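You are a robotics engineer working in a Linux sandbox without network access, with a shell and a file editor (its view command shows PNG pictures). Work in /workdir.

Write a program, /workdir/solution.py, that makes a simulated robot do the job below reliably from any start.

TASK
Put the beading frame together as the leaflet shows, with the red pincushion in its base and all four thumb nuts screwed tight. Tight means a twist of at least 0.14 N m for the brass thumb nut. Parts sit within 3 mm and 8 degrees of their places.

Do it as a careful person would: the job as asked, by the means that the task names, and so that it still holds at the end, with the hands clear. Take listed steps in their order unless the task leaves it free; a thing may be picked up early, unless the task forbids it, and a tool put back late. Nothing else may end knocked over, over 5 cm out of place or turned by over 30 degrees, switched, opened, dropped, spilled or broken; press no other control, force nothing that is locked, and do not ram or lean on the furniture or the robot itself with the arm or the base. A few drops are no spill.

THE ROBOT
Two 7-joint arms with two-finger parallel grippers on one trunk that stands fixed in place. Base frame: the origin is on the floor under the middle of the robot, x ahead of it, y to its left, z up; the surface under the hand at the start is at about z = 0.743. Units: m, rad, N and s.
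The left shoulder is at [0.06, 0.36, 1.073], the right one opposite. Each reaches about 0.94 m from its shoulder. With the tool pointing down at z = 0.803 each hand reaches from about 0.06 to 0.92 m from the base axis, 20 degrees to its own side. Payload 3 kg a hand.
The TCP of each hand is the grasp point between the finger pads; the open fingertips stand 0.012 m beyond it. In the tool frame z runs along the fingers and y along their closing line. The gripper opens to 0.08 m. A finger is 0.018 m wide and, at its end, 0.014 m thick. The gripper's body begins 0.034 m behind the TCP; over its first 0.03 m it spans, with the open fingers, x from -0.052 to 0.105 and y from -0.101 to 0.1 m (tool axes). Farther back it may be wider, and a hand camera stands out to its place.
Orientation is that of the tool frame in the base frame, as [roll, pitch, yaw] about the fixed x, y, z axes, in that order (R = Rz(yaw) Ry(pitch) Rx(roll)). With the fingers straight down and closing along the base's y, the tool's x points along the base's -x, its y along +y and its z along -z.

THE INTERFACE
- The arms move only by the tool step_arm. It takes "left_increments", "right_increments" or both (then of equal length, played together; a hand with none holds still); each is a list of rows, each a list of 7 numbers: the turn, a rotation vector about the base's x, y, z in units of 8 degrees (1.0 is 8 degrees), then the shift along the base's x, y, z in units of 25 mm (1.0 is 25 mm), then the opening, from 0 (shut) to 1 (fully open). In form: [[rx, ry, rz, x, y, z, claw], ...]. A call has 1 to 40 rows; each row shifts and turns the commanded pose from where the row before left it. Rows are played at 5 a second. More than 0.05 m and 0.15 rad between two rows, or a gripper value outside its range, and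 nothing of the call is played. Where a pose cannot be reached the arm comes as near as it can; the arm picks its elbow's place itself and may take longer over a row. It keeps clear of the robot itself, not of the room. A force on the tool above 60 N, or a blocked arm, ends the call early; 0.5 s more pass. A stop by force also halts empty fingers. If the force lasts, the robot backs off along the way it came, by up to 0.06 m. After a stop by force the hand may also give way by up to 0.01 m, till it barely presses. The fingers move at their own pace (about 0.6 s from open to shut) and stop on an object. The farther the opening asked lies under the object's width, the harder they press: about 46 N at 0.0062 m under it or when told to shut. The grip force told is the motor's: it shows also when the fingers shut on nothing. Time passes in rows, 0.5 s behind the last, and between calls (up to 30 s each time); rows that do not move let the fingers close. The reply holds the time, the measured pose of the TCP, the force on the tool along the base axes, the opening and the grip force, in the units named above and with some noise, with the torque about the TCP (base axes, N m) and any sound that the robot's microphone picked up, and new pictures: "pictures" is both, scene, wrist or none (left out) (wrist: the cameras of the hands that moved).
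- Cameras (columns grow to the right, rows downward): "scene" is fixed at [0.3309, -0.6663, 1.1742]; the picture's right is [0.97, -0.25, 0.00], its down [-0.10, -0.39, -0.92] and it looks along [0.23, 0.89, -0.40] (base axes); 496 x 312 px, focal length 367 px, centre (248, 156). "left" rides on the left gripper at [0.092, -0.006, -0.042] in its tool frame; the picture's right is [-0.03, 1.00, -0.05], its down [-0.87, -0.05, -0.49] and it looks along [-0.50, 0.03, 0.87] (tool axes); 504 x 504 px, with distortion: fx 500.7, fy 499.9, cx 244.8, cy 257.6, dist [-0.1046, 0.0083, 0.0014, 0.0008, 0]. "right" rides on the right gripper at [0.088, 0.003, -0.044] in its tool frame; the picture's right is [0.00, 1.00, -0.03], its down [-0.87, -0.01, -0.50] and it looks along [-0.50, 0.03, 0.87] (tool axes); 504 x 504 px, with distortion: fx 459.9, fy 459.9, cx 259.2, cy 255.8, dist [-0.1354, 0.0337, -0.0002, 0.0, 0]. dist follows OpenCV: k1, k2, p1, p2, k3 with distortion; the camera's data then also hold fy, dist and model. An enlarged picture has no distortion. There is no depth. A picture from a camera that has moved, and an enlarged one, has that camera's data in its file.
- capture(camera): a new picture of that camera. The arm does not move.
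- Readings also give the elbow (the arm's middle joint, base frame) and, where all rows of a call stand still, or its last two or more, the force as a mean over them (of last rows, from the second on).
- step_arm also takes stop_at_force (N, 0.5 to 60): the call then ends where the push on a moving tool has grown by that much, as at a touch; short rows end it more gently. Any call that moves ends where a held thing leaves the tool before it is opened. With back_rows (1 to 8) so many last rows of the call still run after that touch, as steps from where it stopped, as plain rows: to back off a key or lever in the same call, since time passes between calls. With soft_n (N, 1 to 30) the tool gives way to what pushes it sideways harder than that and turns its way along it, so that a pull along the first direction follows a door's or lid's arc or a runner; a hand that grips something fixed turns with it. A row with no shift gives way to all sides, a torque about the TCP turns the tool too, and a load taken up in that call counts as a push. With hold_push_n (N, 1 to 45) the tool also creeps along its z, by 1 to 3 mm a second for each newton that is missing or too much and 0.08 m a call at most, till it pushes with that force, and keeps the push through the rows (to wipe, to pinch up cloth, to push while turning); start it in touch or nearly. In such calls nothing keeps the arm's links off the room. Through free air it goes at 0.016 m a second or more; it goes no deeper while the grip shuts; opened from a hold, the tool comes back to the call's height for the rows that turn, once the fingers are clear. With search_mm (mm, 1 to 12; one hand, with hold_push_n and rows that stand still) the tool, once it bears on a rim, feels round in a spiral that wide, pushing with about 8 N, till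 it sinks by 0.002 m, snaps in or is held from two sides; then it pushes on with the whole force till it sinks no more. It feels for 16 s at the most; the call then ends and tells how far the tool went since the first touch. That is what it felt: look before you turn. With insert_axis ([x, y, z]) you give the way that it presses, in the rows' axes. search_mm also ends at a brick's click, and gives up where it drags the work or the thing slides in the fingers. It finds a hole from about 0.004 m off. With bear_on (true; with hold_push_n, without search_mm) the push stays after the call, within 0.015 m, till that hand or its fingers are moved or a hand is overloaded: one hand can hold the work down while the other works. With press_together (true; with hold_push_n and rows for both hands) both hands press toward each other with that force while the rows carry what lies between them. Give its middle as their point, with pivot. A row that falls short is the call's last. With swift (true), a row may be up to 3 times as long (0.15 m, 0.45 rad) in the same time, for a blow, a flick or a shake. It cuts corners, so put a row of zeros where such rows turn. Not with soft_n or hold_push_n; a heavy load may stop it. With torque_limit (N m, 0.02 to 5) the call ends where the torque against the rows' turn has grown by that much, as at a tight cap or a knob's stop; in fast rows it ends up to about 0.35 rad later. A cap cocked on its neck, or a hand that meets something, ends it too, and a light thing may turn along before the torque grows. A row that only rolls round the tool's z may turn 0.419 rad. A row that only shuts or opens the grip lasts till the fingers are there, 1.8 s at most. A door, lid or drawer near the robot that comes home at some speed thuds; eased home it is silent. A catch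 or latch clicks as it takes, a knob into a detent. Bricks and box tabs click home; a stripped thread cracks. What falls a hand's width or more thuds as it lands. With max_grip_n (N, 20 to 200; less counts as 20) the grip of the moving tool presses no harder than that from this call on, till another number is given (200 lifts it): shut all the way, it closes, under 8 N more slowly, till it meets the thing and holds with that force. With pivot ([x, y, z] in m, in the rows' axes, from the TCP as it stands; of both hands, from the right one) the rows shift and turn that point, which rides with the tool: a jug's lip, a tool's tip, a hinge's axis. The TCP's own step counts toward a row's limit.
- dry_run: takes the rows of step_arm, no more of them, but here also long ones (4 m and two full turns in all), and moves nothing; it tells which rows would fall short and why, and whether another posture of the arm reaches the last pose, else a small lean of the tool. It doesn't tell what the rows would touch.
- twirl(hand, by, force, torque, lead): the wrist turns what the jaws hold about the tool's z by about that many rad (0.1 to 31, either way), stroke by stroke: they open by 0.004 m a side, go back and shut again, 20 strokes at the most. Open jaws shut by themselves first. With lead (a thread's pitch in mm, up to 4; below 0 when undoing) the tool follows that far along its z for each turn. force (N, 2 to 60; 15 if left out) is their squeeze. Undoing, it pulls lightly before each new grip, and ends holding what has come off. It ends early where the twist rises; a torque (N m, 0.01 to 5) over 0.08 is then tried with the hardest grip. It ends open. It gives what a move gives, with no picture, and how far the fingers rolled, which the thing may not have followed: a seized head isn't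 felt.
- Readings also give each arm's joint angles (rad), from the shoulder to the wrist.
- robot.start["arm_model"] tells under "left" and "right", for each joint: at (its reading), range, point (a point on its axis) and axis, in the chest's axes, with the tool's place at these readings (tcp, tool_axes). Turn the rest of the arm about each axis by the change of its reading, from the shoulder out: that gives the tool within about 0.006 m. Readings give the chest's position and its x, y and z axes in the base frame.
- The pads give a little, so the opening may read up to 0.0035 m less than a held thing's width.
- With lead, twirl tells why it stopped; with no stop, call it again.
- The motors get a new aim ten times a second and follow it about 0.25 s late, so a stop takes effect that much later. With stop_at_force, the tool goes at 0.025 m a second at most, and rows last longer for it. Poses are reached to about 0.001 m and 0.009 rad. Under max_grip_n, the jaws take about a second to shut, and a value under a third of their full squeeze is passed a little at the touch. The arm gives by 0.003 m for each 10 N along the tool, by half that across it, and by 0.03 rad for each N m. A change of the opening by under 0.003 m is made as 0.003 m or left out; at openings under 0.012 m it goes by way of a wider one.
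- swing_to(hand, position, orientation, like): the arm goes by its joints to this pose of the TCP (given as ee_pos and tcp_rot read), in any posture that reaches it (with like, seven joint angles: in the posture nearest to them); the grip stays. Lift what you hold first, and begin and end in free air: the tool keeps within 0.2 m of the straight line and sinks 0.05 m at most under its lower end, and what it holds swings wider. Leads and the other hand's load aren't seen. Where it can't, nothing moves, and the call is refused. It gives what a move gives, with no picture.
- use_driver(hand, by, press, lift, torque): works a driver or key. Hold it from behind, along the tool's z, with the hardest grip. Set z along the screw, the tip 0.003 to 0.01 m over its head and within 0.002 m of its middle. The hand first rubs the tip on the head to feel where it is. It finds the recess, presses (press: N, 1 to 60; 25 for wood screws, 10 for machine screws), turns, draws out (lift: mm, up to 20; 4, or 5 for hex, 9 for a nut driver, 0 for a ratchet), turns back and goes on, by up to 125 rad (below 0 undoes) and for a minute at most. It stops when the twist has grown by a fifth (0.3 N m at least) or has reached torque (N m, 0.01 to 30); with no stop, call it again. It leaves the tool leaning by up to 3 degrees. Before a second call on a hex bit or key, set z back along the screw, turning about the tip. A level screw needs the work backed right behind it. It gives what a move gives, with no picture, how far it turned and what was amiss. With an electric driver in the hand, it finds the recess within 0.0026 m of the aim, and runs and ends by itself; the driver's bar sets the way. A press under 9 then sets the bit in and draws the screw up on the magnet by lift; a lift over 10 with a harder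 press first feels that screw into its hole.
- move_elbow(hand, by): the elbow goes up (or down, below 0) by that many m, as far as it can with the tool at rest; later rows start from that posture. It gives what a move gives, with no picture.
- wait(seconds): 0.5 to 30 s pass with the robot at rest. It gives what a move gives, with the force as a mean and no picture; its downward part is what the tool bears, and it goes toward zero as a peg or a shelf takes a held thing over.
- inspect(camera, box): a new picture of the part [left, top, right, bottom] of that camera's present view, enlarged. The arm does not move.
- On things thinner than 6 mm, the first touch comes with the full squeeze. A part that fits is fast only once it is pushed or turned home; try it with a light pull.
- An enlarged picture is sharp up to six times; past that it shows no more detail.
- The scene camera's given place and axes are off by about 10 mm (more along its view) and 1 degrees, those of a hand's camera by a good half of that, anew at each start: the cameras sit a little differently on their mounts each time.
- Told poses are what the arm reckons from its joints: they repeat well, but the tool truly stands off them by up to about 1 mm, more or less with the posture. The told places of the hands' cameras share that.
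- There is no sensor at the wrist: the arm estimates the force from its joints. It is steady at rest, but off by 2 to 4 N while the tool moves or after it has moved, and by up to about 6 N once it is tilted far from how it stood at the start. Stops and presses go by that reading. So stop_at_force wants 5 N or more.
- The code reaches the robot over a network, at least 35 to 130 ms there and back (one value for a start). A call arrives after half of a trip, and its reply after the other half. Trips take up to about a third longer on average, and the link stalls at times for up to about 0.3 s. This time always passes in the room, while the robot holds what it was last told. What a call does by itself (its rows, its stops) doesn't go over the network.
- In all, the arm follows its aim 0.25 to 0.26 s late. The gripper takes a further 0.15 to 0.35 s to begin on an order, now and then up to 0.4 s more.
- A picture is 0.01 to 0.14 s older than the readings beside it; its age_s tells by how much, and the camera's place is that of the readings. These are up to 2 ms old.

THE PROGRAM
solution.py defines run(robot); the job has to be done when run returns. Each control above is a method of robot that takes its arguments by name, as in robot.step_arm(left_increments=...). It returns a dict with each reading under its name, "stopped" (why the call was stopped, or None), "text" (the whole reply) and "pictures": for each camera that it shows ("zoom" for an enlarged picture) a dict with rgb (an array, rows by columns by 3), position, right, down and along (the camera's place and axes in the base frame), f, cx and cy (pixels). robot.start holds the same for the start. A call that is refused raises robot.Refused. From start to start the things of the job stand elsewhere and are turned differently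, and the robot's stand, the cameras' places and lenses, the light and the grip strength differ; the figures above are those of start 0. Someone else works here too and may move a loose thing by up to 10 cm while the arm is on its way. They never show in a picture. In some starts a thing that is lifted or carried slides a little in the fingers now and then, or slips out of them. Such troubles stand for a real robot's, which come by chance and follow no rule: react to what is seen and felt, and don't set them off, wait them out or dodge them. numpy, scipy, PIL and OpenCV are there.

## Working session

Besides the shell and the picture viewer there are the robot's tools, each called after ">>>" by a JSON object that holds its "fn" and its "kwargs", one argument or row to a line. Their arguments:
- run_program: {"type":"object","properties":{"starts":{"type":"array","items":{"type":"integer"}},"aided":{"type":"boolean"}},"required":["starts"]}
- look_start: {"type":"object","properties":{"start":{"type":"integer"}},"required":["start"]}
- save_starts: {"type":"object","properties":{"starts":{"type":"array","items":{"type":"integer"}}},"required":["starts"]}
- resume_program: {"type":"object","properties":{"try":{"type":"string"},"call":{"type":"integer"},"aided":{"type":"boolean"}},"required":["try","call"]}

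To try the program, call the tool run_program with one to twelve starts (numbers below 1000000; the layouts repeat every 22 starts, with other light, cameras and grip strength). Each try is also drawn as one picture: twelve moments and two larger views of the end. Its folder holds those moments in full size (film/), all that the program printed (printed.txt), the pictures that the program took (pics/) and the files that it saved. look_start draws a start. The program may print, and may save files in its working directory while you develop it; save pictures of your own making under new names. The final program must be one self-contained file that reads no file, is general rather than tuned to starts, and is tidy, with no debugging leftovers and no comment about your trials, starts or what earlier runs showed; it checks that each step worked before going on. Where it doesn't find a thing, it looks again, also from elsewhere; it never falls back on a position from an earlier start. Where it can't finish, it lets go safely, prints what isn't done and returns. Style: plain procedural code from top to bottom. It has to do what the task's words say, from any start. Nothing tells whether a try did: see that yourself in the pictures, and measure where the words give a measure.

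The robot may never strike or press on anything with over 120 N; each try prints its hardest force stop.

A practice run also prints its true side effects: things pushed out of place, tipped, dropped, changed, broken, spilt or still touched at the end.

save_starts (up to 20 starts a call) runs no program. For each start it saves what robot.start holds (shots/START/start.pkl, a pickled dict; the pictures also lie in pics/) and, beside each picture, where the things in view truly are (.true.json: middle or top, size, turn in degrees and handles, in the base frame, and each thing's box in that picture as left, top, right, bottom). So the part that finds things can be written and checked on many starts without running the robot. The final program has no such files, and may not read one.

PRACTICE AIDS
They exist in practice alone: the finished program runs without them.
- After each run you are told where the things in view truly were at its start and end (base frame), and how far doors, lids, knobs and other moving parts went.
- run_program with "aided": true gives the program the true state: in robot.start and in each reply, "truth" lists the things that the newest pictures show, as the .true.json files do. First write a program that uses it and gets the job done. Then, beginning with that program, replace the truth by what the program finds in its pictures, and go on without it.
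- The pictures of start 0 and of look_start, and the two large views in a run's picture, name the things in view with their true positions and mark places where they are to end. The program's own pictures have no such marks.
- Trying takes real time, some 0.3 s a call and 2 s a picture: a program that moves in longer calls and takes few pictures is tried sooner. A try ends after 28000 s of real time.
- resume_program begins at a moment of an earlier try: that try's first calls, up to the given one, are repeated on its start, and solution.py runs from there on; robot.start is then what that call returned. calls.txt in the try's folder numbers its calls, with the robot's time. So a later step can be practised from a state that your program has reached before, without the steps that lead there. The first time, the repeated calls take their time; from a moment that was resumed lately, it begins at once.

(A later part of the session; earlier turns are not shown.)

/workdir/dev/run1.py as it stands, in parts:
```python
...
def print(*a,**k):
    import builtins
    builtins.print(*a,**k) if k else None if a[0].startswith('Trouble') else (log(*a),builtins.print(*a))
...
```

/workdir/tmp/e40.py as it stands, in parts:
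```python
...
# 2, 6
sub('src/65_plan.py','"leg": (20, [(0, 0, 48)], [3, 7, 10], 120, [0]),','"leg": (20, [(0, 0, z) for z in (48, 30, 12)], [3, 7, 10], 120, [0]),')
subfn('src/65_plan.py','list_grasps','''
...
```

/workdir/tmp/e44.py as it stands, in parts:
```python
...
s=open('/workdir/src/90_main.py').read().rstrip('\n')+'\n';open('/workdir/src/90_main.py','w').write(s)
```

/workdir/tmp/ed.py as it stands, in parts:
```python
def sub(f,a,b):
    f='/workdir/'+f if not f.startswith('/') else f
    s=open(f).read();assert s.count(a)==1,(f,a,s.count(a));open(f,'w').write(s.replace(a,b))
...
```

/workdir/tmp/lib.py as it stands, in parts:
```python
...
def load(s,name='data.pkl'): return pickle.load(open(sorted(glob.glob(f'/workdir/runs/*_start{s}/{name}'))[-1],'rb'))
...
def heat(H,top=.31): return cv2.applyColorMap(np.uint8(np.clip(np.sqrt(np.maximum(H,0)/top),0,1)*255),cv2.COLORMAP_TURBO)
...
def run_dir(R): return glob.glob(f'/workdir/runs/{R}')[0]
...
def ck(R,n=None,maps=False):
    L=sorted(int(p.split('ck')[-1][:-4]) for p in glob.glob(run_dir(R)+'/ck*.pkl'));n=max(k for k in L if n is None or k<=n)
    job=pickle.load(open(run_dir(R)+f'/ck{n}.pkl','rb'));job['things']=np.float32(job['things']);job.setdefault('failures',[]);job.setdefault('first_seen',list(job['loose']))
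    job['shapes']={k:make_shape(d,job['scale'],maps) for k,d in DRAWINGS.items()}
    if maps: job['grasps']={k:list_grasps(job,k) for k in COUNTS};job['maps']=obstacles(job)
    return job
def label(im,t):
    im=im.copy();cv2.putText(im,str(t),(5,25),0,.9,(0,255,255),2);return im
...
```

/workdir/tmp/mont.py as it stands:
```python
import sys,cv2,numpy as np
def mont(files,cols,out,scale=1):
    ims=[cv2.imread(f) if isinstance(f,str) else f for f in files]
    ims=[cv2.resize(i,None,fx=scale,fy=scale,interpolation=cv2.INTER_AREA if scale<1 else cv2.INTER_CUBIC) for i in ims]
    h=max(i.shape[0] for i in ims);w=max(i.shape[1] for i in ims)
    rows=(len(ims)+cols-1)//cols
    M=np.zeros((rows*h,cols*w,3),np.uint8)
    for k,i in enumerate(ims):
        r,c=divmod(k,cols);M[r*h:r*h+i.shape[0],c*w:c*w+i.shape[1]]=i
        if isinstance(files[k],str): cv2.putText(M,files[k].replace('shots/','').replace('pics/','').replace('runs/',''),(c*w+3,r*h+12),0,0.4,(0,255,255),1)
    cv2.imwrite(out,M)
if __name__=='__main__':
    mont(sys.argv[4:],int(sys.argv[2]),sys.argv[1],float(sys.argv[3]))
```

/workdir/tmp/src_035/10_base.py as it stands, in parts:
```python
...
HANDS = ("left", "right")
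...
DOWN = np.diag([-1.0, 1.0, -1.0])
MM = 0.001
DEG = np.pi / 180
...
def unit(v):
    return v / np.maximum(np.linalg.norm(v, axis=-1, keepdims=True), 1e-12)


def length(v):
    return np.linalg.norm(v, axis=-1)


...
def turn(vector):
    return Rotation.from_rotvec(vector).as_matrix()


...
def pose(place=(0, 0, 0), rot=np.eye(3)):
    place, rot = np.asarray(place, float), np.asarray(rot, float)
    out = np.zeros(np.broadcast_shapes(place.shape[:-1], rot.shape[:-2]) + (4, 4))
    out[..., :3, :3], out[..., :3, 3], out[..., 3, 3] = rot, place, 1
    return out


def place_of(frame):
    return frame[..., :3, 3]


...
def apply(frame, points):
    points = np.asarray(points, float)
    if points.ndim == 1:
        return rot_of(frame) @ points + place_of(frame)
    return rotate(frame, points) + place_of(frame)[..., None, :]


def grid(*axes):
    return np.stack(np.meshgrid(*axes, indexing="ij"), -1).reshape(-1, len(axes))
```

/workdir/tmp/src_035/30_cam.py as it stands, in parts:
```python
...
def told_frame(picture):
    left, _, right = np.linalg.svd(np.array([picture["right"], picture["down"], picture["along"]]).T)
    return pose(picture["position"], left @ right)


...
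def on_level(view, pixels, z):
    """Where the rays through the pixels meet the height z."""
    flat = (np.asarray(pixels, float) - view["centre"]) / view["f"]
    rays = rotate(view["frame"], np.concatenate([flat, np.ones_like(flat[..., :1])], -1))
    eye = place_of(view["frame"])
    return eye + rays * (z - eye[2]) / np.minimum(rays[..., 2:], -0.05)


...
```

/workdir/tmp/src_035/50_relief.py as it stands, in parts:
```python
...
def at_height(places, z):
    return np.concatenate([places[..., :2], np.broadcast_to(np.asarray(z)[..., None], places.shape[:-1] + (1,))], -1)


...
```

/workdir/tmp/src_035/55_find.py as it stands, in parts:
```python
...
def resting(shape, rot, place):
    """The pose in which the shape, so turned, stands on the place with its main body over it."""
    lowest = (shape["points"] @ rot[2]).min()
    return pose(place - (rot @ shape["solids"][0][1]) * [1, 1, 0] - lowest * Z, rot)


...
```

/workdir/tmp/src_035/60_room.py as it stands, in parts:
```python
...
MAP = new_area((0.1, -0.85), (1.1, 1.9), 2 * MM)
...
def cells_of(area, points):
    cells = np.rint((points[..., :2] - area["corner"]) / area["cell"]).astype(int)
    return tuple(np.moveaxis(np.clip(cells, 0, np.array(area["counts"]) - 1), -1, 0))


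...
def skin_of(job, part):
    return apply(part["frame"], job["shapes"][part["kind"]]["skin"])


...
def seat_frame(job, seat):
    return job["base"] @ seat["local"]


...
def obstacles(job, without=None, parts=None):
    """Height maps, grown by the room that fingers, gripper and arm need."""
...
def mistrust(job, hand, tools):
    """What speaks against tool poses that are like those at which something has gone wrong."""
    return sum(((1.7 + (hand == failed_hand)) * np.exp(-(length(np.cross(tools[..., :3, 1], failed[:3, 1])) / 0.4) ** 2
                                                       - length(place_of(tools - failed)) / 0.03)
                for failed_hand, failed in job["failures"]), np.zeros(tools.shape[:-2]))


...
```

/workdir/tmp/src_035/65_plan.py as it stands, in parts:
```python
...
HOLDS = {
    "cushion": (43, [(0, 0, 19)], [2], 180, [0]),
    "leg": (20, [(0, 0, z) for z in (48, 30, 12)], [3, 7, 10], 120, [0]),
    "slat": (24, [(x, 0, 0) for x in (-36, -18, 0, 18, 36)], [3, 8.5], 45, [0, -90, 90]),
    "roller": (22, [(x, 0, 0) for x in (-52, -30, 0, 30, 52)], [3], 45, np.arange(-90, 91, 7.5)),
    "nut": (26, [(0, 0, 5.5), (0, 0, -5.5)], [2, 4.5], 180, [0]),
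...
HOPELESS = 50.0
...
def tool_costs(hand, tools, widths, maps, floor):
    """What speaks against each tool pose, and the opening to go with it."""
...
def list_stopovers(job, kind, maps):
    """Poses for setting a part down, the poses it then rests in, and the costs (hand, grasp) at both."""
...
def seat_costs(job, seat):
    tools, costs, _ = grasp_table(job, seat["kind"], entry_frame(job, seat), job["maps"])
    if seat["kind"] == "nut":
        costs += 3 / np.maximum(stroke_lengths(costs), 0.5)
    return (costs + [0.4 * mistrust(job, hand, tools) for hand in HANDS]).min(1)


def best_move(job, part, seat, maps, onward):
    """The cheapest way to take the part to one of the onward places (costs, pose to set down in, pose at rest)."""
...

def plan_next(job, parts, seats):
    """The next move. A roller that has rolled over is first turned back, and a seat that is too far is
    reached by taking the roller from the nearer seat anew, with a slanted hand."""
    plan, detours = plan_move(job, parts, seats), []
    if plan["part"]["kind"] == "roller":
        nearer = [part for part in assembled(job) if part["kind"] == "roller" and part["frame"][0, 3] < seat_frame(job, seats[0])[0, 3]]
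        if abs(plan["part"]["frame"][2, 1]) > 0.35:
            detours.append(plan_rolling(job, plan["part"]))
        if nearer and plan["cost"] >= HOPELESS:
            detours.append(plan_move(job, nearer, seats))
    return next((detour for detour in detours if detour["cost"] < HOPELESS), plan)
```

>>> {"fn": "run_program", "kwargs": {
  "starts": [202,205,206,210,213,214,217,218]
}}

```text
start 202: the program ran to its end; ended at 2287 s after 1366 calls; force stops 0; side effects: none; picture: runs/035_start202/film.png
truly, at the start (base frame, m): red pincushion middle [0.529, -0.247, 0.771], turned 80.0 degrees; frame leg middle [0.75, -0.247, 0.802], turned 56.0 degrees; frame leg middle [0.721, -0.291, 0.802], turned 65.0 degrees; frame leg middle [0.706, -0.218, 0.802], turned 53.0 degrees; frame leg middle [0.677, -0.262, 0.802], turned 56.0 degrees; side slat middle [0.722, 0.164, 0.775], turned -85.0 degrees; taped roller middle [0.697, 0.252, 0.78], turned -170.0 degrees; side slat middle [0.718, 0.211, 0.775], turned 95.0 degrees; taped roller middle [0.709, 0.306, 0.78], turned 5.0 degrees; brass thumb nut middle [0.753, -0.346, 0.755], turned -127.0 degrees; brass thumb nut middle [0.837, -0.414, 0.755], turned 84.0 degrees; brass thumb nut middle [0.609, -0.307, 0.766], turned -63.0 degrees; brass thumb nut middle [0.73, -0.407, 0.755], turned 140.0 degrees; nut board middle [0.617, -0.359, 0.754], turned -112.0 degrees; purple flower trim middle [0.602, -0.494, 0.768], turned -76.0 degrees; pink flower trim middle [0.575, -0.56, 0.768], turned -113.0 degrees
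truly, at the end (base frame, m): red pincushion middle [0.758, -0.022, 0.781], turned -62.0 degrees; frame leg middle [0.804, -0.119, 0.808], turned 81.0 degrees; frame leg middle [0.711, 0.075, 0.808], turned 78.0 degrees; frame leg middle [0.831, 0.057, 0.808], turned 78.0 degrees; frame leg middle [0.685, -0.1, 0.808], turned 78.0 degrees; side slat middle [0.744, -0.109, 0.834], turned 81.0 degrees; taped roller middle [0.817, -0.031, 0.844], turned 81.0 degrees; side slat middle [0.771, 0.066, 0.834], turned -99.0 degrees; taped roller middle [0.699, -0.013, 0.844], turned -99.0 degrees; brass thumb nut middle [0.685, -0.1, 0.856], turned -87.0 degrees; brass thumb nut middle [0.831, 0.057, 0.856], turned 108.0 degrees; brass thumb nut middle [0.804, -0.119, 0.856], turned -153.0 degrees; brass thumb nut middle [0.711, 0.075, 0.856], turned 93.0 degrees
A nut is down and has stood 0.22 N m or more three times.
A nut is down and has stood 0.22 N m or more three times.
A nut is down and has stood 0.23 N m or more three times.
A nut is down and has stood 0.24 N m or more three times.
The frame is together and its four nuts are tight.

start 205: the program ran to its end; ended at 2835 s after 1813 calls; force stops 0; side effects: none; picture: runs/035_start205/film.png
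truly, at the start (base frame, m): red pincushion middle [0.832, -0.317, 0.76], turned 168.0 degrees; frame leg middle [0.832, -0.167, 0.792], turned -105.0 degrees; frame leg middle [0.815, -0.219, 0.792], turned -122.0 degrees; frame leg middle [0.78, -0.151, 0.792], turned 73.0 degrees; frame leg middle [0.763, -0.203, 0.792], turned 73.0 degrees; side slat middle [0.799, 0.225, 0.761], turned 73.0 degrees; taped roller middle [0.838, 0.305, 0.767], turned 166.0 degrees; side slat middle [0.829, 0.261, 0.761], turned -109.0 degrees; taped roller middle [0.841, 0.365, 0.767], turned 168.0 degrees; brass thumb nut middle [0.662, -0.058, 0.743], turned 91.0 degrees; brass thumb nut middle [0.678, -0.366, 0.747], turned -89.0 degrees; brass thumb nut middle [0.889, -0.201, 0.743], turned -15.0 degrees; brass thumb nut middle [0.639, -0.274, 0.743], turned 101.0 degrees; nut board middle [0.725, -0.305, 0.741], turned -95.0 degrees; purple flower trim middle [0.709, -0.438, 0.758], turned -47.0 degrees; leg block middle [0.763, -0.174, 0.746], turned -107.0 degrees
truly, at the end (base frame, m): red pincushion middle [0.821, 0.023, 0.77], turned -151.0 degrees; frame leg middle [0.739, -0.054, 0.798], turned -103.0 degrees; frame leg middle [0.78, 0.127, 0.798], turned -103.0 degrees; frame leg middle [0.903, 0.099, 0.798], turned 73.0 degrees; frame leg middle [0.863, -0.082, 0.798], turned -13.0 degrees; side slat middle [0.801, -0.067, 0.825], turned 78.0 degrees; taped roller middle [0.884, 0.009, 0.836], turned 77.0 degrees; side slat middle [0.842, 0.113, 0.825], turned -103.0 degrees; taped roller middle [0.76, 0.037, 0.836], turned -103.0 degrees; brass thumb nut middle [0.78, 0.127, 0.848], turned -109.0 degrees; brass thumb nut middle [0.739, -0.054, 0.848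], turned -77.0 degrees; brass thumb nut middle [0.903, 0.099, 0.848], turned 67.0 degrees; brass thumb nut middle [0.863, -0.082, 0.848], turned 42.0 degrees
A nut is down and has stood 0.26 N m or more three times.
A nut is down and has stood 0.20 N m or more three times.
A nut is down and has stood 0.23 N m or more three times.
Trouble: the nut has moved.
A nut is down and has stood 0.30 N m or more three times.
The frame is together and its four nuts are tight.

start 206: the program ran to its end; ended at 2452 s after 1448 calls; force stops 0; side effects: none; picture: runs/035_start206/film.png
truly, at the start (base frame, m): red pincushion middle [0.425, -0.082, 0.771], turned -92.0 degrees; frame leg middle [0.728, -0.152, 0.802], turned 83.0 degrees; frame leg middle [0.721, -0.205, 0.802], turned 83.0 degrees; frame leg middle [0.675, -0.145, 0.802], turned 68.0 degrees; frame leg middle [0.668, -0.198, 0.802], turned 83.0 degrees; side slat middle [0.715, 0.248, 0.774], turned 73.0 degrees; taped roller middle [0.753, 0.363, 0.779], turned 161.0 degrees; side slat middle [0.744, 0.298, 0.774], turned 70.0 degrees; taped roller middle [0.789, 0.391, 0.779], turned -21.0 degrees; brass thumb nut middle [0.573, 0.078, 0.755], turned -128.0 degrees; brass thumb nut middle [0.534, -0.035, 0.755], turned 0.0 degrees; brass thumb nut middle [0.778, -0.284, 0.755], turned 0.0 degrees; brass thumb nut middle [0.508, -0.384, 0.755], turned 121.0 degrees; bar board middle [0.761, 0.316, 0.758], turned -111.0 degrees; beading frame base middle [0.706, 0.047, 0.76], turned -88.0 degrees; nut board middle [0.63, -0.322, 0.753], turned -104.0 degrees
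truly, at the end (base frame, m): red pincushion middle [0.706, 0.047, 0.781], turned -93.0 degrees; frame leg middle [0.771, -0.041, 0.808], turned 179.0 degrees; frame leg middle [0.641, 0.136, 0.808], turned 88.0 degrees; frame leg middle [0.765, 0.14, 0.808], turned 88.0 degrees; frame leg middle [0.647, -0.045, 0.808], turned 88.0 degrees; side slat middle [0.703, 0.138, 0.835], turned 91.0 degrees; taped roller middle [0.644, 0.045, 0.845], turned 92.0 degrees; side slat middle [0.709, -0.042, 0.835], turned -88.0 degrees; taped roller middle [0.768, 0.05, 0.845], turned -88.0 degrees; brass thumb nut middle [0.641, 0.136, 0.858], turned -113.0 degrees; brass thumb nut middle [0.765, 0.14, 0.858], turned 154.0 degrees; brass thumb nut middle [0.771, -0.041, 0.858], turned -60.0 degrees; brass thumb nut middle [0.647, -0.045, 0.858], turned -34.0 degrees
Trouble: something kept the fingers from the roller.
A nut is down and has stood 0.25 N m or more three times.
A nut is down and has stood 0.20 N m or more three times.
A nut is down and has stood 0.25 N m or more three times.
A nut is down and has stood 0.19 N m or more three times.
The frame is together and its four nuts are tight.

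start 210: the program ran to its end; ended at 3554 s after 2016 calls; force stops 0; side effects: none; picture: runs/035_start210/film.png
truly, at the start (base frame, m): red pincushion middle [0.574, -0.011, 0.759], turned -75.0 degrees; frame leg middle [0.774, -0.09, 0.791], turned -1.0 degrees; frame leg middle [0.781, -0.144, 0.791], turned -171.0 degrees; frame leg middle [0.72, -0.097, 0.791], turned 108.0 degrees; frame leg middle [0.727, -0.151, 0.791], turned 97.0 degrees; side slat middle [0.509, 0.242, 0.762], turned 80.0 degrees; taped roller middle [0.515, 0.346, 0.768], turned 179.0 degrees; side slat middle [0.525, 0.305, 0.762], turned 87.0 degrees; taped roller middle [0.53, 0.406, 0.768], turned -3.0 degrees; brass thumb nut middle [0.585, -0.102, 0.743], turned 109.0 degrees; brass thumb nut middle [0.606, -0.233, 0.743], turned 87.0 degrees; brass thumb nut middle [0.867, -0.133, 0.743], turned -98.0 degrees; brass thumb nut middle [0.699, -0.316, 0.753], turned 98.0 degrees; nut board middle [0.716, -0.29, 0.741], turned -83.0 degrees; purple flower trim middle [0.721, -0.426, 0.756], turned -37.0 degrees; pink flower trim middle [0.785, -0.407, 0.756], turned 0.0 degrees
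truly, at the end (base frame, m): red pincushion middle [0.719, 0.142, 0.77], turned -78.0 degrees; frame leg middle [0.641, 0.063, 0.797], turned -14.0 degrees; frame leg middle [0.765, 0.04, 0.797], turned 77.0 degrees; frame leg middle [0.798, 0.222, 0.797], turned 78.0 degrees; side slat middle [0.703, 0.052, 0.825], turned 79.0 degrees; taped roller middle [0.657, 0.155, 0.835], turned -100.0 degrees; side slat middle [0.736, 0.233, 0.825], turned 79.0 degrees; taped roller middle [0.781, 0.131, 0.835], turned 80.0 degrees; brass thumb nut middle [0.798, 0.222, 0.848], turned -31.0 degrees; brass thumb nut middle [0.633, 0.285, 0.749], turned 113.0 degrees; brass thumb nut middle [0.765, 0.04, 0.848], turned -44.0 degrees; brass thumb nut middle [0.641, 0.063, 0.848], turned 91.0 degrees
A nut is down and has stood 0.28 N m or more three times.
A nut is down and has stood 0.22 N m or more three times.
Trouble: the nut left the fingers.
Trouble: the nut lies otherwise than it seemed.
A nut is down and has stood 0.26 N m or more three times.
Trouble: the nut cannot be brought to its place.
Trouble: the nut cannot be brought to its place.
Trouble: the nut is not where it was seen.
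Trouble: the nut is not where it was seen.
Trouble: the nut is not where it was seen.
Trouble: the nut is not where it was seen.
Trouble: the nut is not where it was seen.
Trouble: the nut is not where it was seen.
Trouble: the nut is not where it was seen.
Trouble: the nut is not where it was seen.
Trouble: the nut is not where it was seen.
Trouble: the right hand did not get there: out of reach.
Trouble: the right hand did not get there: out of reach.
Trouble: the right hand did not get there: out of reach.
Trouble: the right hand did not get there: out of reach.
Trouble: the right hand did not get there: out of reach.
Trouble: the right hand did not get there: out of reach.
Trouble: the right hand did not get there: out of reach.
Trouble: the nut cannot be brought to its place.
Trouble: the nut is not where it was seen.
Trouble: the nut is not where it was seen.
Trouble: a nut is nowhere to be seen.
Trouble: a nut is nowhere to be seen.
Trouble: a nut is nowhere to be seen.
Trouble: a nut is nowhere to be seen.
Trouble: a nut is nowhere to be seen.
Trouble: a nut is nowhere to be seen.
Trouble: a nut is nowhere to be seen.
Trouble: a nut is nowhere to be seen.
Trouble: a nut is nowhere to be seen.
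Trouble: a nut is nowhere to be seen.
Trouble: a nut is nowhere to be seen.
Trouble: a nut is nowhere to be seen.
Trouble: a nut is nowhere to be seen.
Trouble: a nut is nowhere to be seen.
Trouble: a nut is nowhere to be seen.
Trouble: a nut is nowhere to be seen.
Trouble: a nut is nowhere to be seen.
Not done: nut.

start 213: the program ran to its end; ended at 2302 s after 1405 calls; force stops 0; side effects: none; picture: runs/035_start213/film.png
truly, at the start (base frame, m): red pincushion middle [0.398, 0.117, 0.76], turned 44.0 degrees; frame leg middle [0.653, 0.093, 0.791], turned -61.0 degrees; frame leg middle [0.668, 0.043, 0.791], turned 27.0 degrees; frame leg middle [0.603, 0.078, 0.791], turned 103.0 degrees; frame leg middle [0.618, 0.028, 0.791], turned -172.0 degrees; side slat middle [0.572, 0.505, 0.764], turned 105.0 degrees; taped roller middle [0.548, 0.591, 0.77], turned -170.0 degrees; side slat middle [0.557, 0.544, 0.764], turned -70.0 degrees; taped roller middle [0.539, 0.638, 0.77], turned 10.0 degrees; brass thumb nut middle [0.431, 0.196, 0.744], turned 82.0 degrees; brass thumb nut middle [0.768, -0.072, 0.744], turned 96.0 degrees; brass thumb nut middle [0.582, -0.156, 0.75], turned 99.0 degrees; brass thumb nut middle [0.421, -0.032, 0.744], turned 82.0 degrees; glue bottle middle [0.334, 0.477, 0.825], turned 38.0 degrees; leg block middle [0.603, 0.05, 0.747], turned -73.0 degrees; nut board middle [0.649, -0.092, 0.743], turned -84.0 degrees
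truly, at the end (base frame, m): red pincushion middle [0.582, 0.289, 0.77], turned 49.0 degrees; frame leg middle [0.549, 0.187, 0.796], turned -77.0 degrees; frame leg middle [0.615, 0.39, 0.796], turned 104.0 degrees; frame leg middle [0.664, 0.221, 0.796], turned 103.0 degrees; frame leg middle [0.499, 0.356, 0.796], turned 103.0 degrees; side slat middle [0.557, 0.373, 0.822], turned 106.0 degrees; taped roller middle [0.639, 0.305, 0.832], turned 106.0 degrees; side slat middle [0.606, 0.204, 0.822], turned -74.0 degrees; taped roller middle [0.524, 0.271, 0.832], turned -74.0 degrees; brass thumb nut middle [0.549, 0.187, 0.845], turned -172.0 degrees; brass thumb nut middle [0.664, 0.221, 0.845], turned 112.0 degrees; brass thumb nut middle [0.499, 0.356, 0.845], turned 173.0 degrees; brass thumb nut middle [0.615, 0.39, 0.845], turned -165.0 degrees
A nut is down and has stood 0.22 N m or more three times.
Trouble: the fingers did not close on the nut as they should.
Trouble: the nut is not where it was seen.
A nut is down and has stood 0.26 N m or more three times.
Trouble: the nut is not where it was seen.
A nut is down and has stood 0.19 N m or more three times.
A nut is down and has stood 0.22 N m or more three times.
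The frame is together and its four nuts are tight.

start 214: the program ran to its end; ended at 1888 s after 1176 calls; force stops 0; side effects: none; picture: runs/035_start214/film.png
truly, at the start (base frame, m): red pincushion middle [0.82, -0.358, 0.765], turned -165.0 degrees; frame leg middle [0.763, -0.107, 0.797], turned 66.0 degrees; frame leg middle [0.741, -0.157, 0.797], turned 55.0 degrees; frame leg middle [0.714, -0.086, 0.797], turned -18.0 degrees; frame leg middle [0.692, -0.135, 0.797], turned 66.0 degrees; side slat middle [0.672, 0.287, 0.768], turned -88.0 degrees; taped roller middle [0.686, 0.382, 0.774], turned -179.0 degrees; side slat middle [0.67, 0.334, 0.768], turned 92.0 degrees; taped roller middle [0.667, 0.428, 0.774], turned 2.0 degrees; brass thumb nut middle [0.546, -0.089, 0.749], turned 127.0 degrees; brass thumb nut middle [0.65, -0.339, 0.749], turned 23.0 degrees; brass thumb nut middle [0.559, -0.311, 0.749], turned -26.0 degrees; brass thumb nut middle [0.758, -0.25, 0.749], turned -94.0 degrees; purple flower trim middle [0.562, -0.395, 0.763], turned -66.0 degrees; pink flower trim middle [0.622, -0.409, 0.763], turned -29.0 degrees; pink flower trim middle [0.546, -0.463, 0.763], turned -103.0 degrees
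truly, at the end (base frame, m): red pincushion middle [0.751, 0.091, 0.776], turned -179.0 degrees; frame leg middle [0.767, -0.018, 0.803], turned 64.0 degrees; frame leg middle [0.655, 0.037, 0.803], turned 63.0 degrees; frame leg middle [0.735, 0.201, 0.803], turned -26.0 degrees; frame leg middle [0.847, 0.146, 0.803], turned 62.0 degrees; side slat middle [0.791, 0.173, 0.83], turned -116.0 degrees; taped roller middle [0.808, 0.063, 0.84], turned -116.0 degrees; side slat middle [0.712, 0.009, 0.83], turned 64.0 degrees; taped roller middle [0.695, 0.119, 0.84], turned 64.0 degrees; brass thumb nut middle [0.735, 0.201, 0.853], turned 121.0 degrees; brass thumb nut middle [0.767, -0.018, 0.853], turned 173.0 degrees; brass thumb nut middle [0.847, 0.146, 0.853], turned -58.0 degrees; brass thumb nut middle [0.655, 0.037, 0.853], turned -159.0 degrees
A nut is down and has stood 0.24 N m or more three times.
A nut is down and has stood 0.23 N m or more three times.
A nut is down and has stood 0.22 N m or more three times.
A nut is down and has stood 0.27 N m or more three times.
The frame is together and its four nuts are tight.

start 217: the program ran to its end; ended at 2688 s after 1683 calls; force stops 0; side effects: none; picture: runs/035_start217/film.png
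truly, at the start (base frame, m): red pincushion middle [0.609, 0.057, 0.772], turned -71.0 degrees; frame leg middle [0.837, -0.165, 0.805], turned -22.0 degrees; frame leg middle [0.828, -0.219, 0.805], turned -113.0 degrees; frame leg middle [0.783, -0.156, 0.805], turned -18.0 degrees; frame leg middle [0.774, -0.21, 0.805], turned 84.0 degrees; side slat middle [0.678, 0.268, 0.775], turned 25.0 degrees; taped roller middle [0.765, 0.311, 0.781], turned 130.0 degrees; side slat middle [0.737, 0.27, 0.775], turned 38.0 degrees; taped roller middle [0.792, 0.341, 0.781], turned -47.0 degrees; brass thumb nut middle [0.733, -0.365, 0.756], turned 51.0 degrees; brass thumb nut middle [0.601, -0.268, 0.756], turned -34.0 degrees; brass thumb nut middle [0.647, -0.388, 0.756], turned 106.0 degrees; brass thumb nut middle [0.752, -0.312, 0.756], turned 149.0 degrees; bar board middle [0.74, 0.293, 0.759], turned -137.0 degrees; spray bottle middle [0.55, 0.493, 0.884], turned -161.0 degrees; nut board middle [0.671, -0.32, 0.754], turned -103.0 degrees
truly, at the end (base frame, m): red pincushion middle [0.761, 0.017, 0.783], turned 135.0 degrees; frame leg middle [0.813, -0.082, 0.811], turned -9.0 degrees; frame leg middle [0.709, 0.117, 0.811], turned -100.0 degrees; frame leg middle [0.687, -0.067, 0.811], turned -9.0 degrees; frame leg middle [0.835, 0.103, 0.811], turned -101.0 degrees; side slat middle [0.751, -0.074, 0.838], turned -97.0 degrees; taped roller middle [0.824, 0.011, 0.849], turned 83.0 degrees; side slat middle [0.773, 0.11, 0.838], turned -96.0 degrees; taped roller middle [0.699, 0.026, 0.849], turned 83.0 degrees; brass thumb nut middle [0.687, -0.067, 0.862], turned -112.0 degrees; brass thumb nut middle [0.835, 0.103, 0.862], turned -130.0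 degrees; brass thumb nut middle [0.813, -0.082, 0.862], turned 78.0 degrees; brass thumb nut middle [0.709, 0.117, 0.862], turned -100.0 degrees
Trouble: the roller is not where it was seen.
Trouble: the roller is not where it was seen.
Trouble: the roller cannot be brought to its place.
A nut is down and has stood 0.22 N m or more three times.
A nut is down and has stood 0.22 N m or more three times.
A nut is down and has stood 0.24 N m or more three times.
A nut is down and has stood 0.23 N m or more three times.
The frame is together and its four nuts are tight.

start 218: the program ran to its end; ended at 2120 s after 1250 calls; force stops 0; side effects: none; picture: runs/035_start218/film.png
truly, at the start (base frame, m): red pincushion middle [0.549, -0.186, 0.771], turned 36.0 degrees; frame leg middle [0.81, -0.046, 0.804], turned -86.0 degrees; frame leg middle [0.824, -0.1, 0.804], turned -167.0 degrees; frame leg middle [0.756, -0.06, 0.804], turned -171.0 degrees; frame leg middle [0.77, -0.114, 0.804], turned -168.0 degrees; side slat middle [0.772, 0.316, 0.771], turned 123.0 degrees; taped roller middle [0.673, 0.387, 0.777], turned -134.0 degrees; side slat middle [0.734, 0.363, 0.771], turned 120.0 degrees; taped roller middle [0.651, 0.433, 0.777], turned 42.0 degrees; brass thumb nut middle [0.867, -0.307, 0.754], turned -38.0 degrees; brass thumb nut middle [0.802, -0.188, 0.763], turned 162.0 degrees; brass thumb nut middle [0.901, -0.114, 0.754], turned 142.0 degrees; brass thumb nut middle [0.632, -0.094, 0.754], turned -42.0 degrees; purple flower trim middle [0.722, -0.401, 0.769], turned -53.0 degrees; pink flower trim middle [0.789, -0.4, 0.769], turned -16.0 degrees; pink flower trim middle [0.723, -0.472, 0.769], turned -90.0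 degrees
truly, at the end (base frame, m): red pincushion middle [0.683, 0.089, 0.782], turned 36.0 degrees; frame leg middle [0.643, -0.019, 0.81], turned 10.0 degrees; frame leg middle [0.769, 0.012, 0.81], turned -169.0 degrees; frame leg middle [0.724, 0.196, 0.81], turned 102.0 degrees; side slat middle [0.661, 0.182, 0.838], turned 104.0 degrees; taped roller middle [0.745, 0.105, 0.849], turned 104.0 degrees; side slat middle [0.706, -0.003, 0.838], turned 104.0 degrees; taped roller middle [0.621, 0.073, 0.849], turned -76.0 degrees; brass thumb nut middle [0.769, 0.012, 0.862], turned -178.0 degrees; brass thumb nut middle [0.597, 0.165, 0.862], turned -167.0 degrees; brass thumb nut middle [0.643, -0.019, 0.862], turned -134.0 degrees; brass thumb nut middle [0.724, 0.196, 0.862], turned 93.0 degrees
A nut is down and has stood 0.22 N m or more three times.
A nut is down and has stood 0.27 N m or more three times.
A nut is down and has stood 0.31 N m or more three times.
A nut is down and has stood 0.23 N m or more three times.
The frame is together and its four nuts are tight.
```

```bash
cd /workdir/runs/035_start210; ls; ls film; ls pics | wc -l; ls pics | sed -n '1,6p;300,304p'; cat pics/$(ls pics | grep json | sed -n 150p)
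```

```text
calls.txt
film
film.png
pics
printed.txt
solution.py
00_0s.png
01_74s.png
02_156s.png
03_344s.png
04_651s.png
05_891s.png
06_1223s.png
07_1669s.png
08_2277s.png
09_2667s.png
10_3126s.png
11_3554s.png
662
000_left.json
000_left.png
000_right.json
000_right.png
000_scene.json
000_scene.png
1771_zoom.png
1777_zoom.json
1777_zoom.png
1782_zoom.json
1782_zoom.png
{"position": [0.5511, -0.1518, 0.8857], "right": [-0.9128, 0.4062, -0.0429], "down": [0.3214, 0.7792, 0.5381], "along": [0.252, 0.4774, -0.8417], "f": 767.5, "cx": 252.5, "cy": 171.4, "age_s": 0.095}
```

View /workdir/runs/035_start210/film.png

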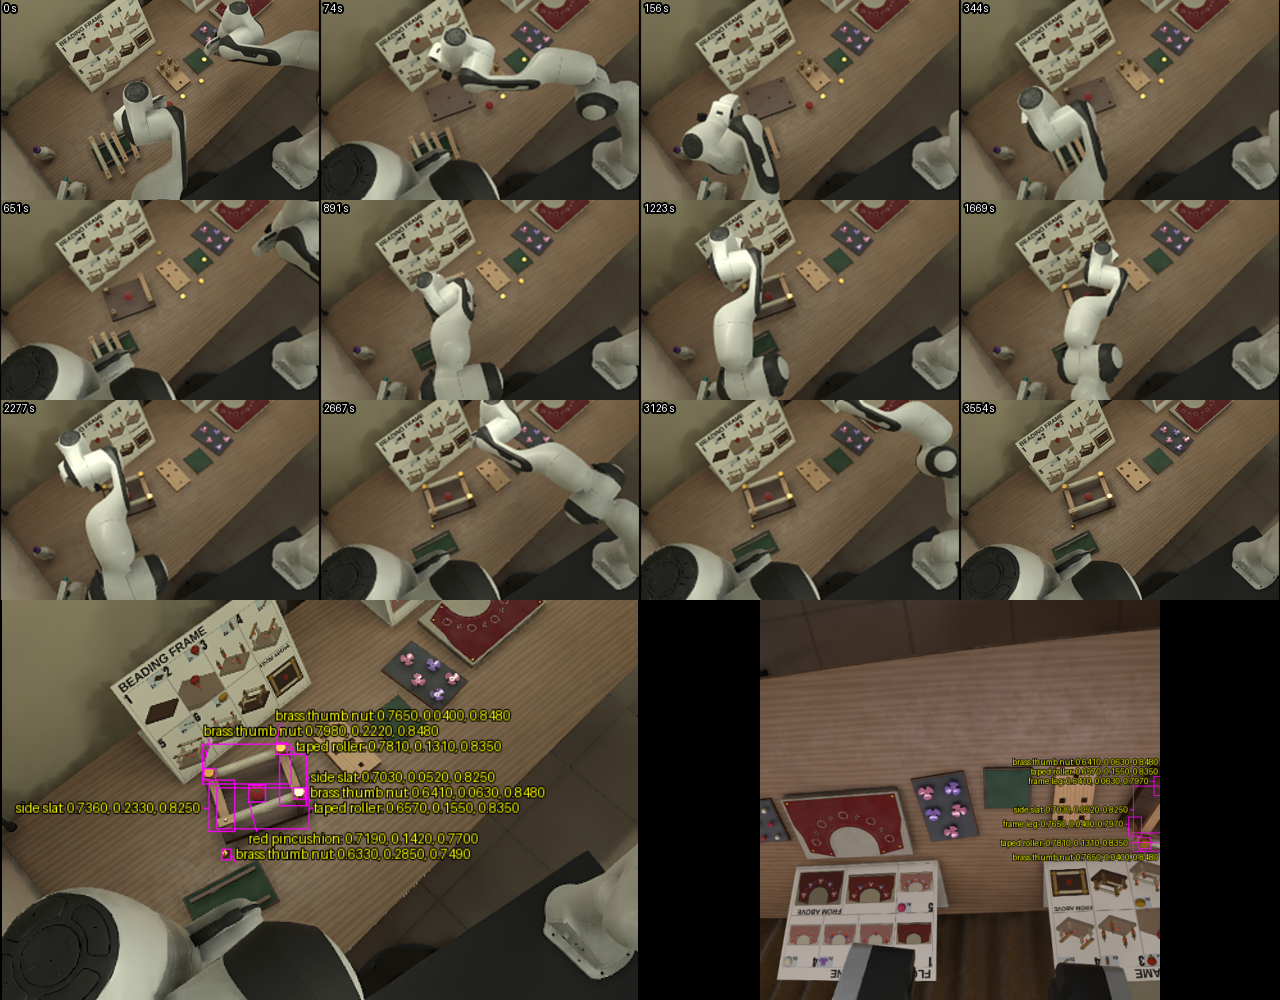

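```bash
cd /workdir/tmp; cat > pics.py <<'E'
from lib import *
import json
def pics(R):
    out={}
    for p in glob.glob(run_dir(R)+'/pics/*_zoom.json'):
        j=json.load(open(p));out[int(os.path.basename(p).split('_')[0])]=(j,p[:-4]+'png')
    return dict(sorted(out.items()))
def target(j,z=.76):
    return on_level({'centre':np.array([j['cx'],j['cy']]),'f':j['f'],'frame':told_frame(j)},[252,252],z)
if __name__=='__main__':
    R,a,b=sys.argv[1],int(sys.argv[2]),int(sys.argv[3])
    for n,(j,p) in pics(R).items():
        if a<=n<=b: print(n,np.round(j['position'],2),np.round(target(j)[:2],2),round(j['f']))
E
python pics.py 035_start210 1020 1260 | tr '\n' ';' | sed 's/  */ /g'
```

```text
1021 [0.65 0.52 1.07] [0.64 0.3 ] 521;1028 [0.59 0.2 1.22] [0.62 0.28] 574;1034 [0.57 0.22 0.9 ] [0.63 0.28] 623;1043 [0.7 0.47 0.99] [0.63 0.3 ] 1040;1047 [0.55 0.42 0.95] [0.63 0.3 ] 882;1057 [ 0.92 -0.14 0.92] [ 0.87 -0.13] 589;1062 [ 0.63 -0.09 0.95] [ 0.82 -0.14] 1031;1065 [ 0.69 -0.2 0.93] [ 0.83 -0.14] 885;1068 [ 0.76 -0.15 0.82] [ 0.83 -0.14] 1049;1074 [ 0.76 -0.15 0.82] [ 0.92 -0.13] 891;1077 [ 0.66 -0.05 0.95] [0.82 0.07] 1258;1080 [ 0.73 -0.07 0.94] [0.78 0.09] 1102;1083 [ 0.72 -0.06 0.89] [0.87 0.28] 891;1103 [0.74 0.01 0.99] [0.79 0.07] 831;1106 [ 0.78 -0.03 0.97] [0.74 0.1 ] 800;1196 [ 0.69 -0.08 1.01] [0.82 0.11] 1074;1199 [ 0.78 -0.01 0.98] [0.75 0.08] 814;1208 [0.46 0.54 1.12] [0.61 0.3 ] 706;1221 [0.44 0.02 1.23] [0.64 0.26] 810;1229 [0.35 0.38 1.12] [0.6 0.27] 657;1237 [0.87 0.3 1.07] [0.67 0.27] 525;1243 [0.64 0.53 1.07] [0.64 0.31] 521;1250 [ 0.66 -0.02 1.12] [0.63 0.25] 642;1253 [0.61 0.14 1.12] [0.64 0.25] 560;
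```

```bash
cd /workdir/tmp; python pics.py 035_start210 975 1020 | tr '\n' ';' | sed 's/  */ /g'; sed -n '1000,1018p' ../runs/035_start210/calls.txt | tr '\n' ';'; echo; python pics.py 035_start210 1690 1900 | tr '\n' ';' | sed 's/  */ /g'; cat > q25.py <<'E'
from pics import *
P=pics('035_start210');ns=[n for n in P if 985<n<1015][-5:]+[1034,1043,1047]
I=[label(cv2.resize(cv2.imread(P[n][1]),(300,300)),n) for n in ns];I+=[0*I[0]]*8
cv2.imwrite('a.png',np.vstack([np.hstack(I[k:k+4]) for k in range(0,8,4)]))
E
python q25.py
```

```text
976 [ 0.63 -0.35 0.97] [ 0.61 -0.23] 923;980 [ 0.63 -0.26 0.91] [ 0.6 -0.23] 651;983 [ 0.66 -0.29 0.88] [ 0.61 -0.24] 1190;989 [ 0.66 -0.29 0.88] [ 0.6 -0.23] 916;1005 [0.71 0.27 1. ] [0.65 0.23] 1212;1010 [0.72 0.25 1.32] [0.64 0.25] 672;1015 [0.4 0.3 1.07] [0.6 0.27] 525;1000 1534.5 s wait;1001 1534.5 s inspect;1002 1538.6 s step_arm;1003 1540.0 s wait;1004 1540.0 s inspect;1005 1542.1 s step_arm;1006 1543.8 s step_arm;1007 1545.0 s step_arm;1008 1547.0 s step_arm;1009 1548.4 s wait;1010 1548.5 s inspect;1011 1551.5 s step_arm;1012 1552.9 s wait;1013 1553.0 s inspect;1014 1554.3 s step_arm;1015 1555.7 s wait;1016 1555.8 s inspect;1017 1557.0 s step_arm;1018 1558.4 s wait;
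1692 [ 0.73 -0.23 1.09] [ 0.97 -0.11] 1532;1697 [0.64 0.18 1.13] [ 0.91 -0.08] 694;1700 [ 0.55 -0.3 1.3 ] [ 0.94 -0.13] 981;1703 [ 0.66 -0.05 1.13] [ 0.93 -0.13] 656;1706 [ 0.66 -0.12 1.14] [ 0.93 -0.12] 663;1710 [ 0.9 -0.19 0.94] [ 0.96 -0.03] 841;1715 [ 0.96 -0.1 0.99] [ 0.97 -0.03] 941;1720 [ 0.66 -0.1 1.05] [ 0.96 -0.05] 1481;1723 [0.71 0.14 1.02] [0.9 0.03] 562;1726 [ 0.59 -0.12 1.21] [ 0.91 -0.03] 816;1729 [ 0.83 -0.35 1.12] [ 0.92 -0.12] 617;1732 [ 0.65 -0.04 1.14] [ 0.91 -0.04] 663;1743 [ 0.57 -0.05 1.07] [0.69 0.09] 466;1751 [0.78 0.43 1.13] [0.7 0.18] 672;1756 [0.51 0.23 1.28] [0.69 0.15] 807;1760 [0.52 0.07 1.29] [0.69 0.16] 783;1765 [0.68 0.02 0.88] [ 0.6 -0.04] 740;1768 [ 0.49 -0.1 0.98] [ 0.6 -0.07] 1038;1771 [ 0.55 -0.15 0.89] [ 0.6 -0.06] 768;1777 [0.4 0.08 1.07] [ 0.54 -0.03] 470;1782 [0.73 0.15 1.07] [ 0.62 -0. ] 477;1785 [ 0.52 -0.2 1.2 ] [ 0.62 -0.05] 579;1788 [ 0.49 -0.27 1.07] [ 0.59 -0.11] 493;1794 [0.28 0.24 1.07] [0.44 0.14] 498;1801 [0.58 0.37 1.07] [0.49 0.19] 518;1809 [ 0.45 -0.08 1.17] [0.5 0.1] 597;1812 [ 0.39 -0.07 1.07] [0.49 0.09] 492;1822 [ 0.55 -0.47 1.13] [ 0.52 -0.22] 613;1825 [ 0.84 -0.15 1.13] [ 0.58 -0.17] 637;1828 [ 0.27 -0.07 1.17] [ 0.48 -0.16] 660;1832 [ 0.26 -0.15 1.07] [ 0.47 -0.15] 529;1838 [ 0.91 -0.18 1.23] [ 0.81 -0.17] 661;1843 [ 0.78 -0.47 1.13] [ 0.78 -0.21] 666;1846 [ 0.49 -0.08 1.13] [ 0.76 -0.16] 654;1852 [ 0.59 -0.14 1.11] [ 0.77 -0.14] 530;1857 [ 0.97 -0.19 1.04] [ 0.99 -0.11] 1104;1867 [ 0.97 -0.19 1.04] [ 0.99 -0.11] 1096;1877 [ 0.97 -0.19 1.04] [ 0.99 -0.11] 1102;1886 [ 0.97 -0.19 1.04] [ 0.99 -0.11] 1096;1896 [ 0.79 -0.3 0.98] [ 1. -0.12] 1083;
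```

View /workdir/tmp/a.png

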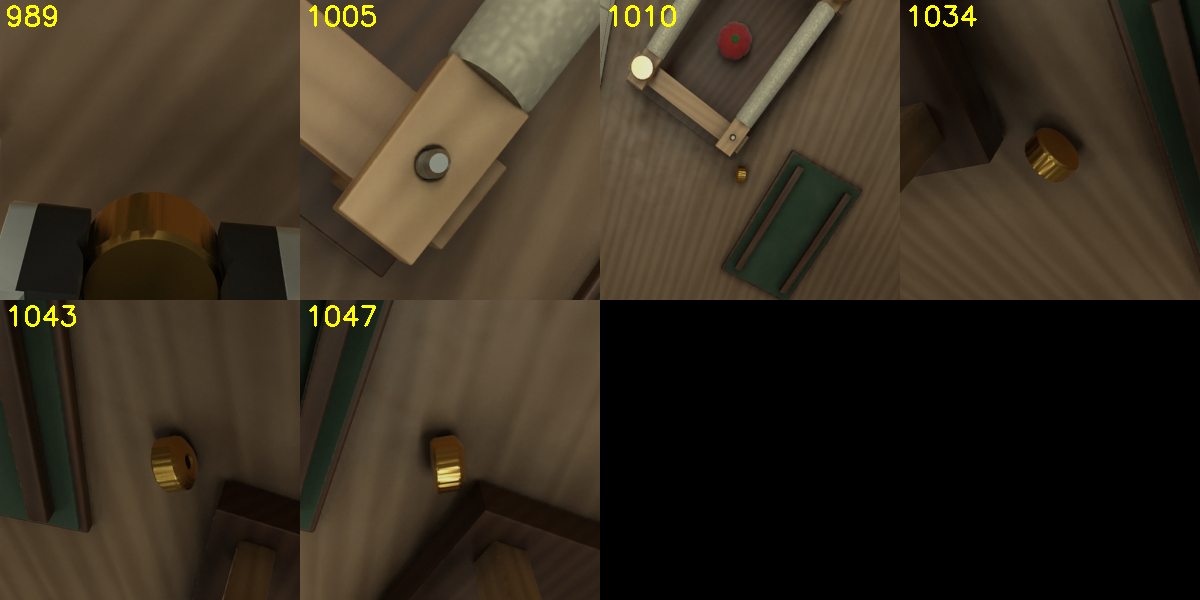

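```bash
cd /workdir/tmp; cat > e45.py <<'E'
from ed import *
sub('src/65_plan.py','''def plan_next(job, parts, seats):''','''def plan_pinch(job, part, maps):
    """A move that only gets a part out of a tight place: it is pinched from any side, however it turns in that."""
    kind, skin = part["kind"], skin_of(job, part)[::11]
    leans = grid(np.arange(0, 360, 7.5), np.arange(-67.5, 68, 7.5), (-20, 0, 20)) * DEG
    rots = Rotation.from_euler("ZYX", leans).as_matrix() @ DOWN
    tools, widths = [], []
    for point in apply(part["frame"], np.multiply([(0, 0, 0)] if kind == "nut" else HOLDS[kind][1], MM * job["scale"])):
        x, y, _ = np.moveaxis((skin[length(skin - point) < 0.035] - point) @ rots, -1, 0)
        for short in (0.001, 0.004, 0.007):
            tools.append(pose(point - short * unit(rots[:, :, 2] - Z), rots))
            widths.append(2 * (abs(y) * (abs(x) < 0.011)).max(-1))
    tools, widths = np.concatenate(tools), np.concatenate(widths)
    costs, openings = np.swapaxes([tool_costs(hand, tools, widths, maps, max(skin[:, 2].min(), job["table"])) for hand in HANDS], 0, 1)
    askew = widths / (HOLDS[kind][0] * MM)
    costs += [mistrust(job, hand, tools) + 2 * askew + HOPELESS * (askew > 1.5) + 3 * abs(tools[:, 2, 1]) for hand in HANDS]
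    hand, best = np.unravel_index((costs + 100 * tools[:, 2, 3]).argmin(), costs.shape)
    return {"cost": costs[hand, best], "part": part, "seat": None, "hand": HANDS[hand], "tool": tools[best],
            "opening": openings[hand, best], "width": widths[best], "stopover": (), "rough": True}


def plan_next(job, parts, seats):''')
E
python e45.py; cat > q26.py <<'E'
from lib import *
from multiprocessing import Pool
cv2.setNumThreads(1)
def one(R):
    job=ck(R,None,True);rng=np.random.default_rng(0);job['loose']=[];job['failures']=[];job['maps']=maps=obstacles(job)
    seat=min([s for s in job['seats'] if s['kind']=='nut'],key=lambda s:seat_frame(job,s)[0,3]);seat.update(filled=False,done=False);job['maps']=maps=obstacles(job)
    st=list_stopovers(job,'nut',maps);goal=[(seat_costs(job,seat),)];onward=goal
    for _ in range(3):
        later=np.min([o[0] for o in onward],axis=0);onward=goal+[(p+(t+later).min(),d,r) for d,r,p,t in st]
    im=cv2.resize(heat(np.maximum(job['things'],maps['parts'])-job['table']),None,fx=2,fy=2)//2;out=[]
    while len(out)<60:
        l=rng.uniform([-.2,-.17],[.2,.17]);d=np.max(abs(l)-np.array([.12,.09])*job['scale'])
        if d<.014: continue
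        p=at_height(apply(job['base'],[*l,0]),job['table'])
        if job['things'][cells_of(MAP,p)]>job['table']+.035: continue
        tilt=rng.choice([0,180,90]);part={'kind':'nut','frame':resting(job['shapes']['nut'],turn(rng.uniform(0,6.3)*Z)@turn(tilt*DEG*X),p)}
        a=best_move(job,part,seat,maps,onward)['cost']<HOPELESS;t0=time.time();b=a or plan_pinch(job,part,maps)['cost']<HOPELESS
        out.append((a,b));c=cells_of(MAP,p);cv2.circle(im,(2*int(c[1]),2*int(c[0])),5,(0,255,0) if a else (0,255,255) if b else (255,255,255),-1 if tilt!=90 else 1)
    c=cells_of(MAP,place_of(job['base']));print(R,np.mean(out,0),flush=True)
    return im[2*c[0]-200:2*c[0]+200,2*c[1]-240:2*c[1]+240][::-1,::-1]
if __name__=='__main__':
    with Pool(2) as P: I=P.map(one,['034_start133','034_start142','034_start156','034_start171','029_start12','029_start7'],1)
    cv2.imwrite('a.png',np.vstack([np.hstack(I[:3]),np.hstack(I[3:])]))
E
time python q26.py
```

```text
034_start133 [0.583 0.717]
034_start142 [0.583 0.783]
034_start171 [0.567 0.667]
034_start156 [0.667 0.75 ]
029_start7 [0.433 0.5  ]
029_start12 [0.6   0.717]
real	0m53.519s
user	1m43.220s
sys	0m1.289s
```

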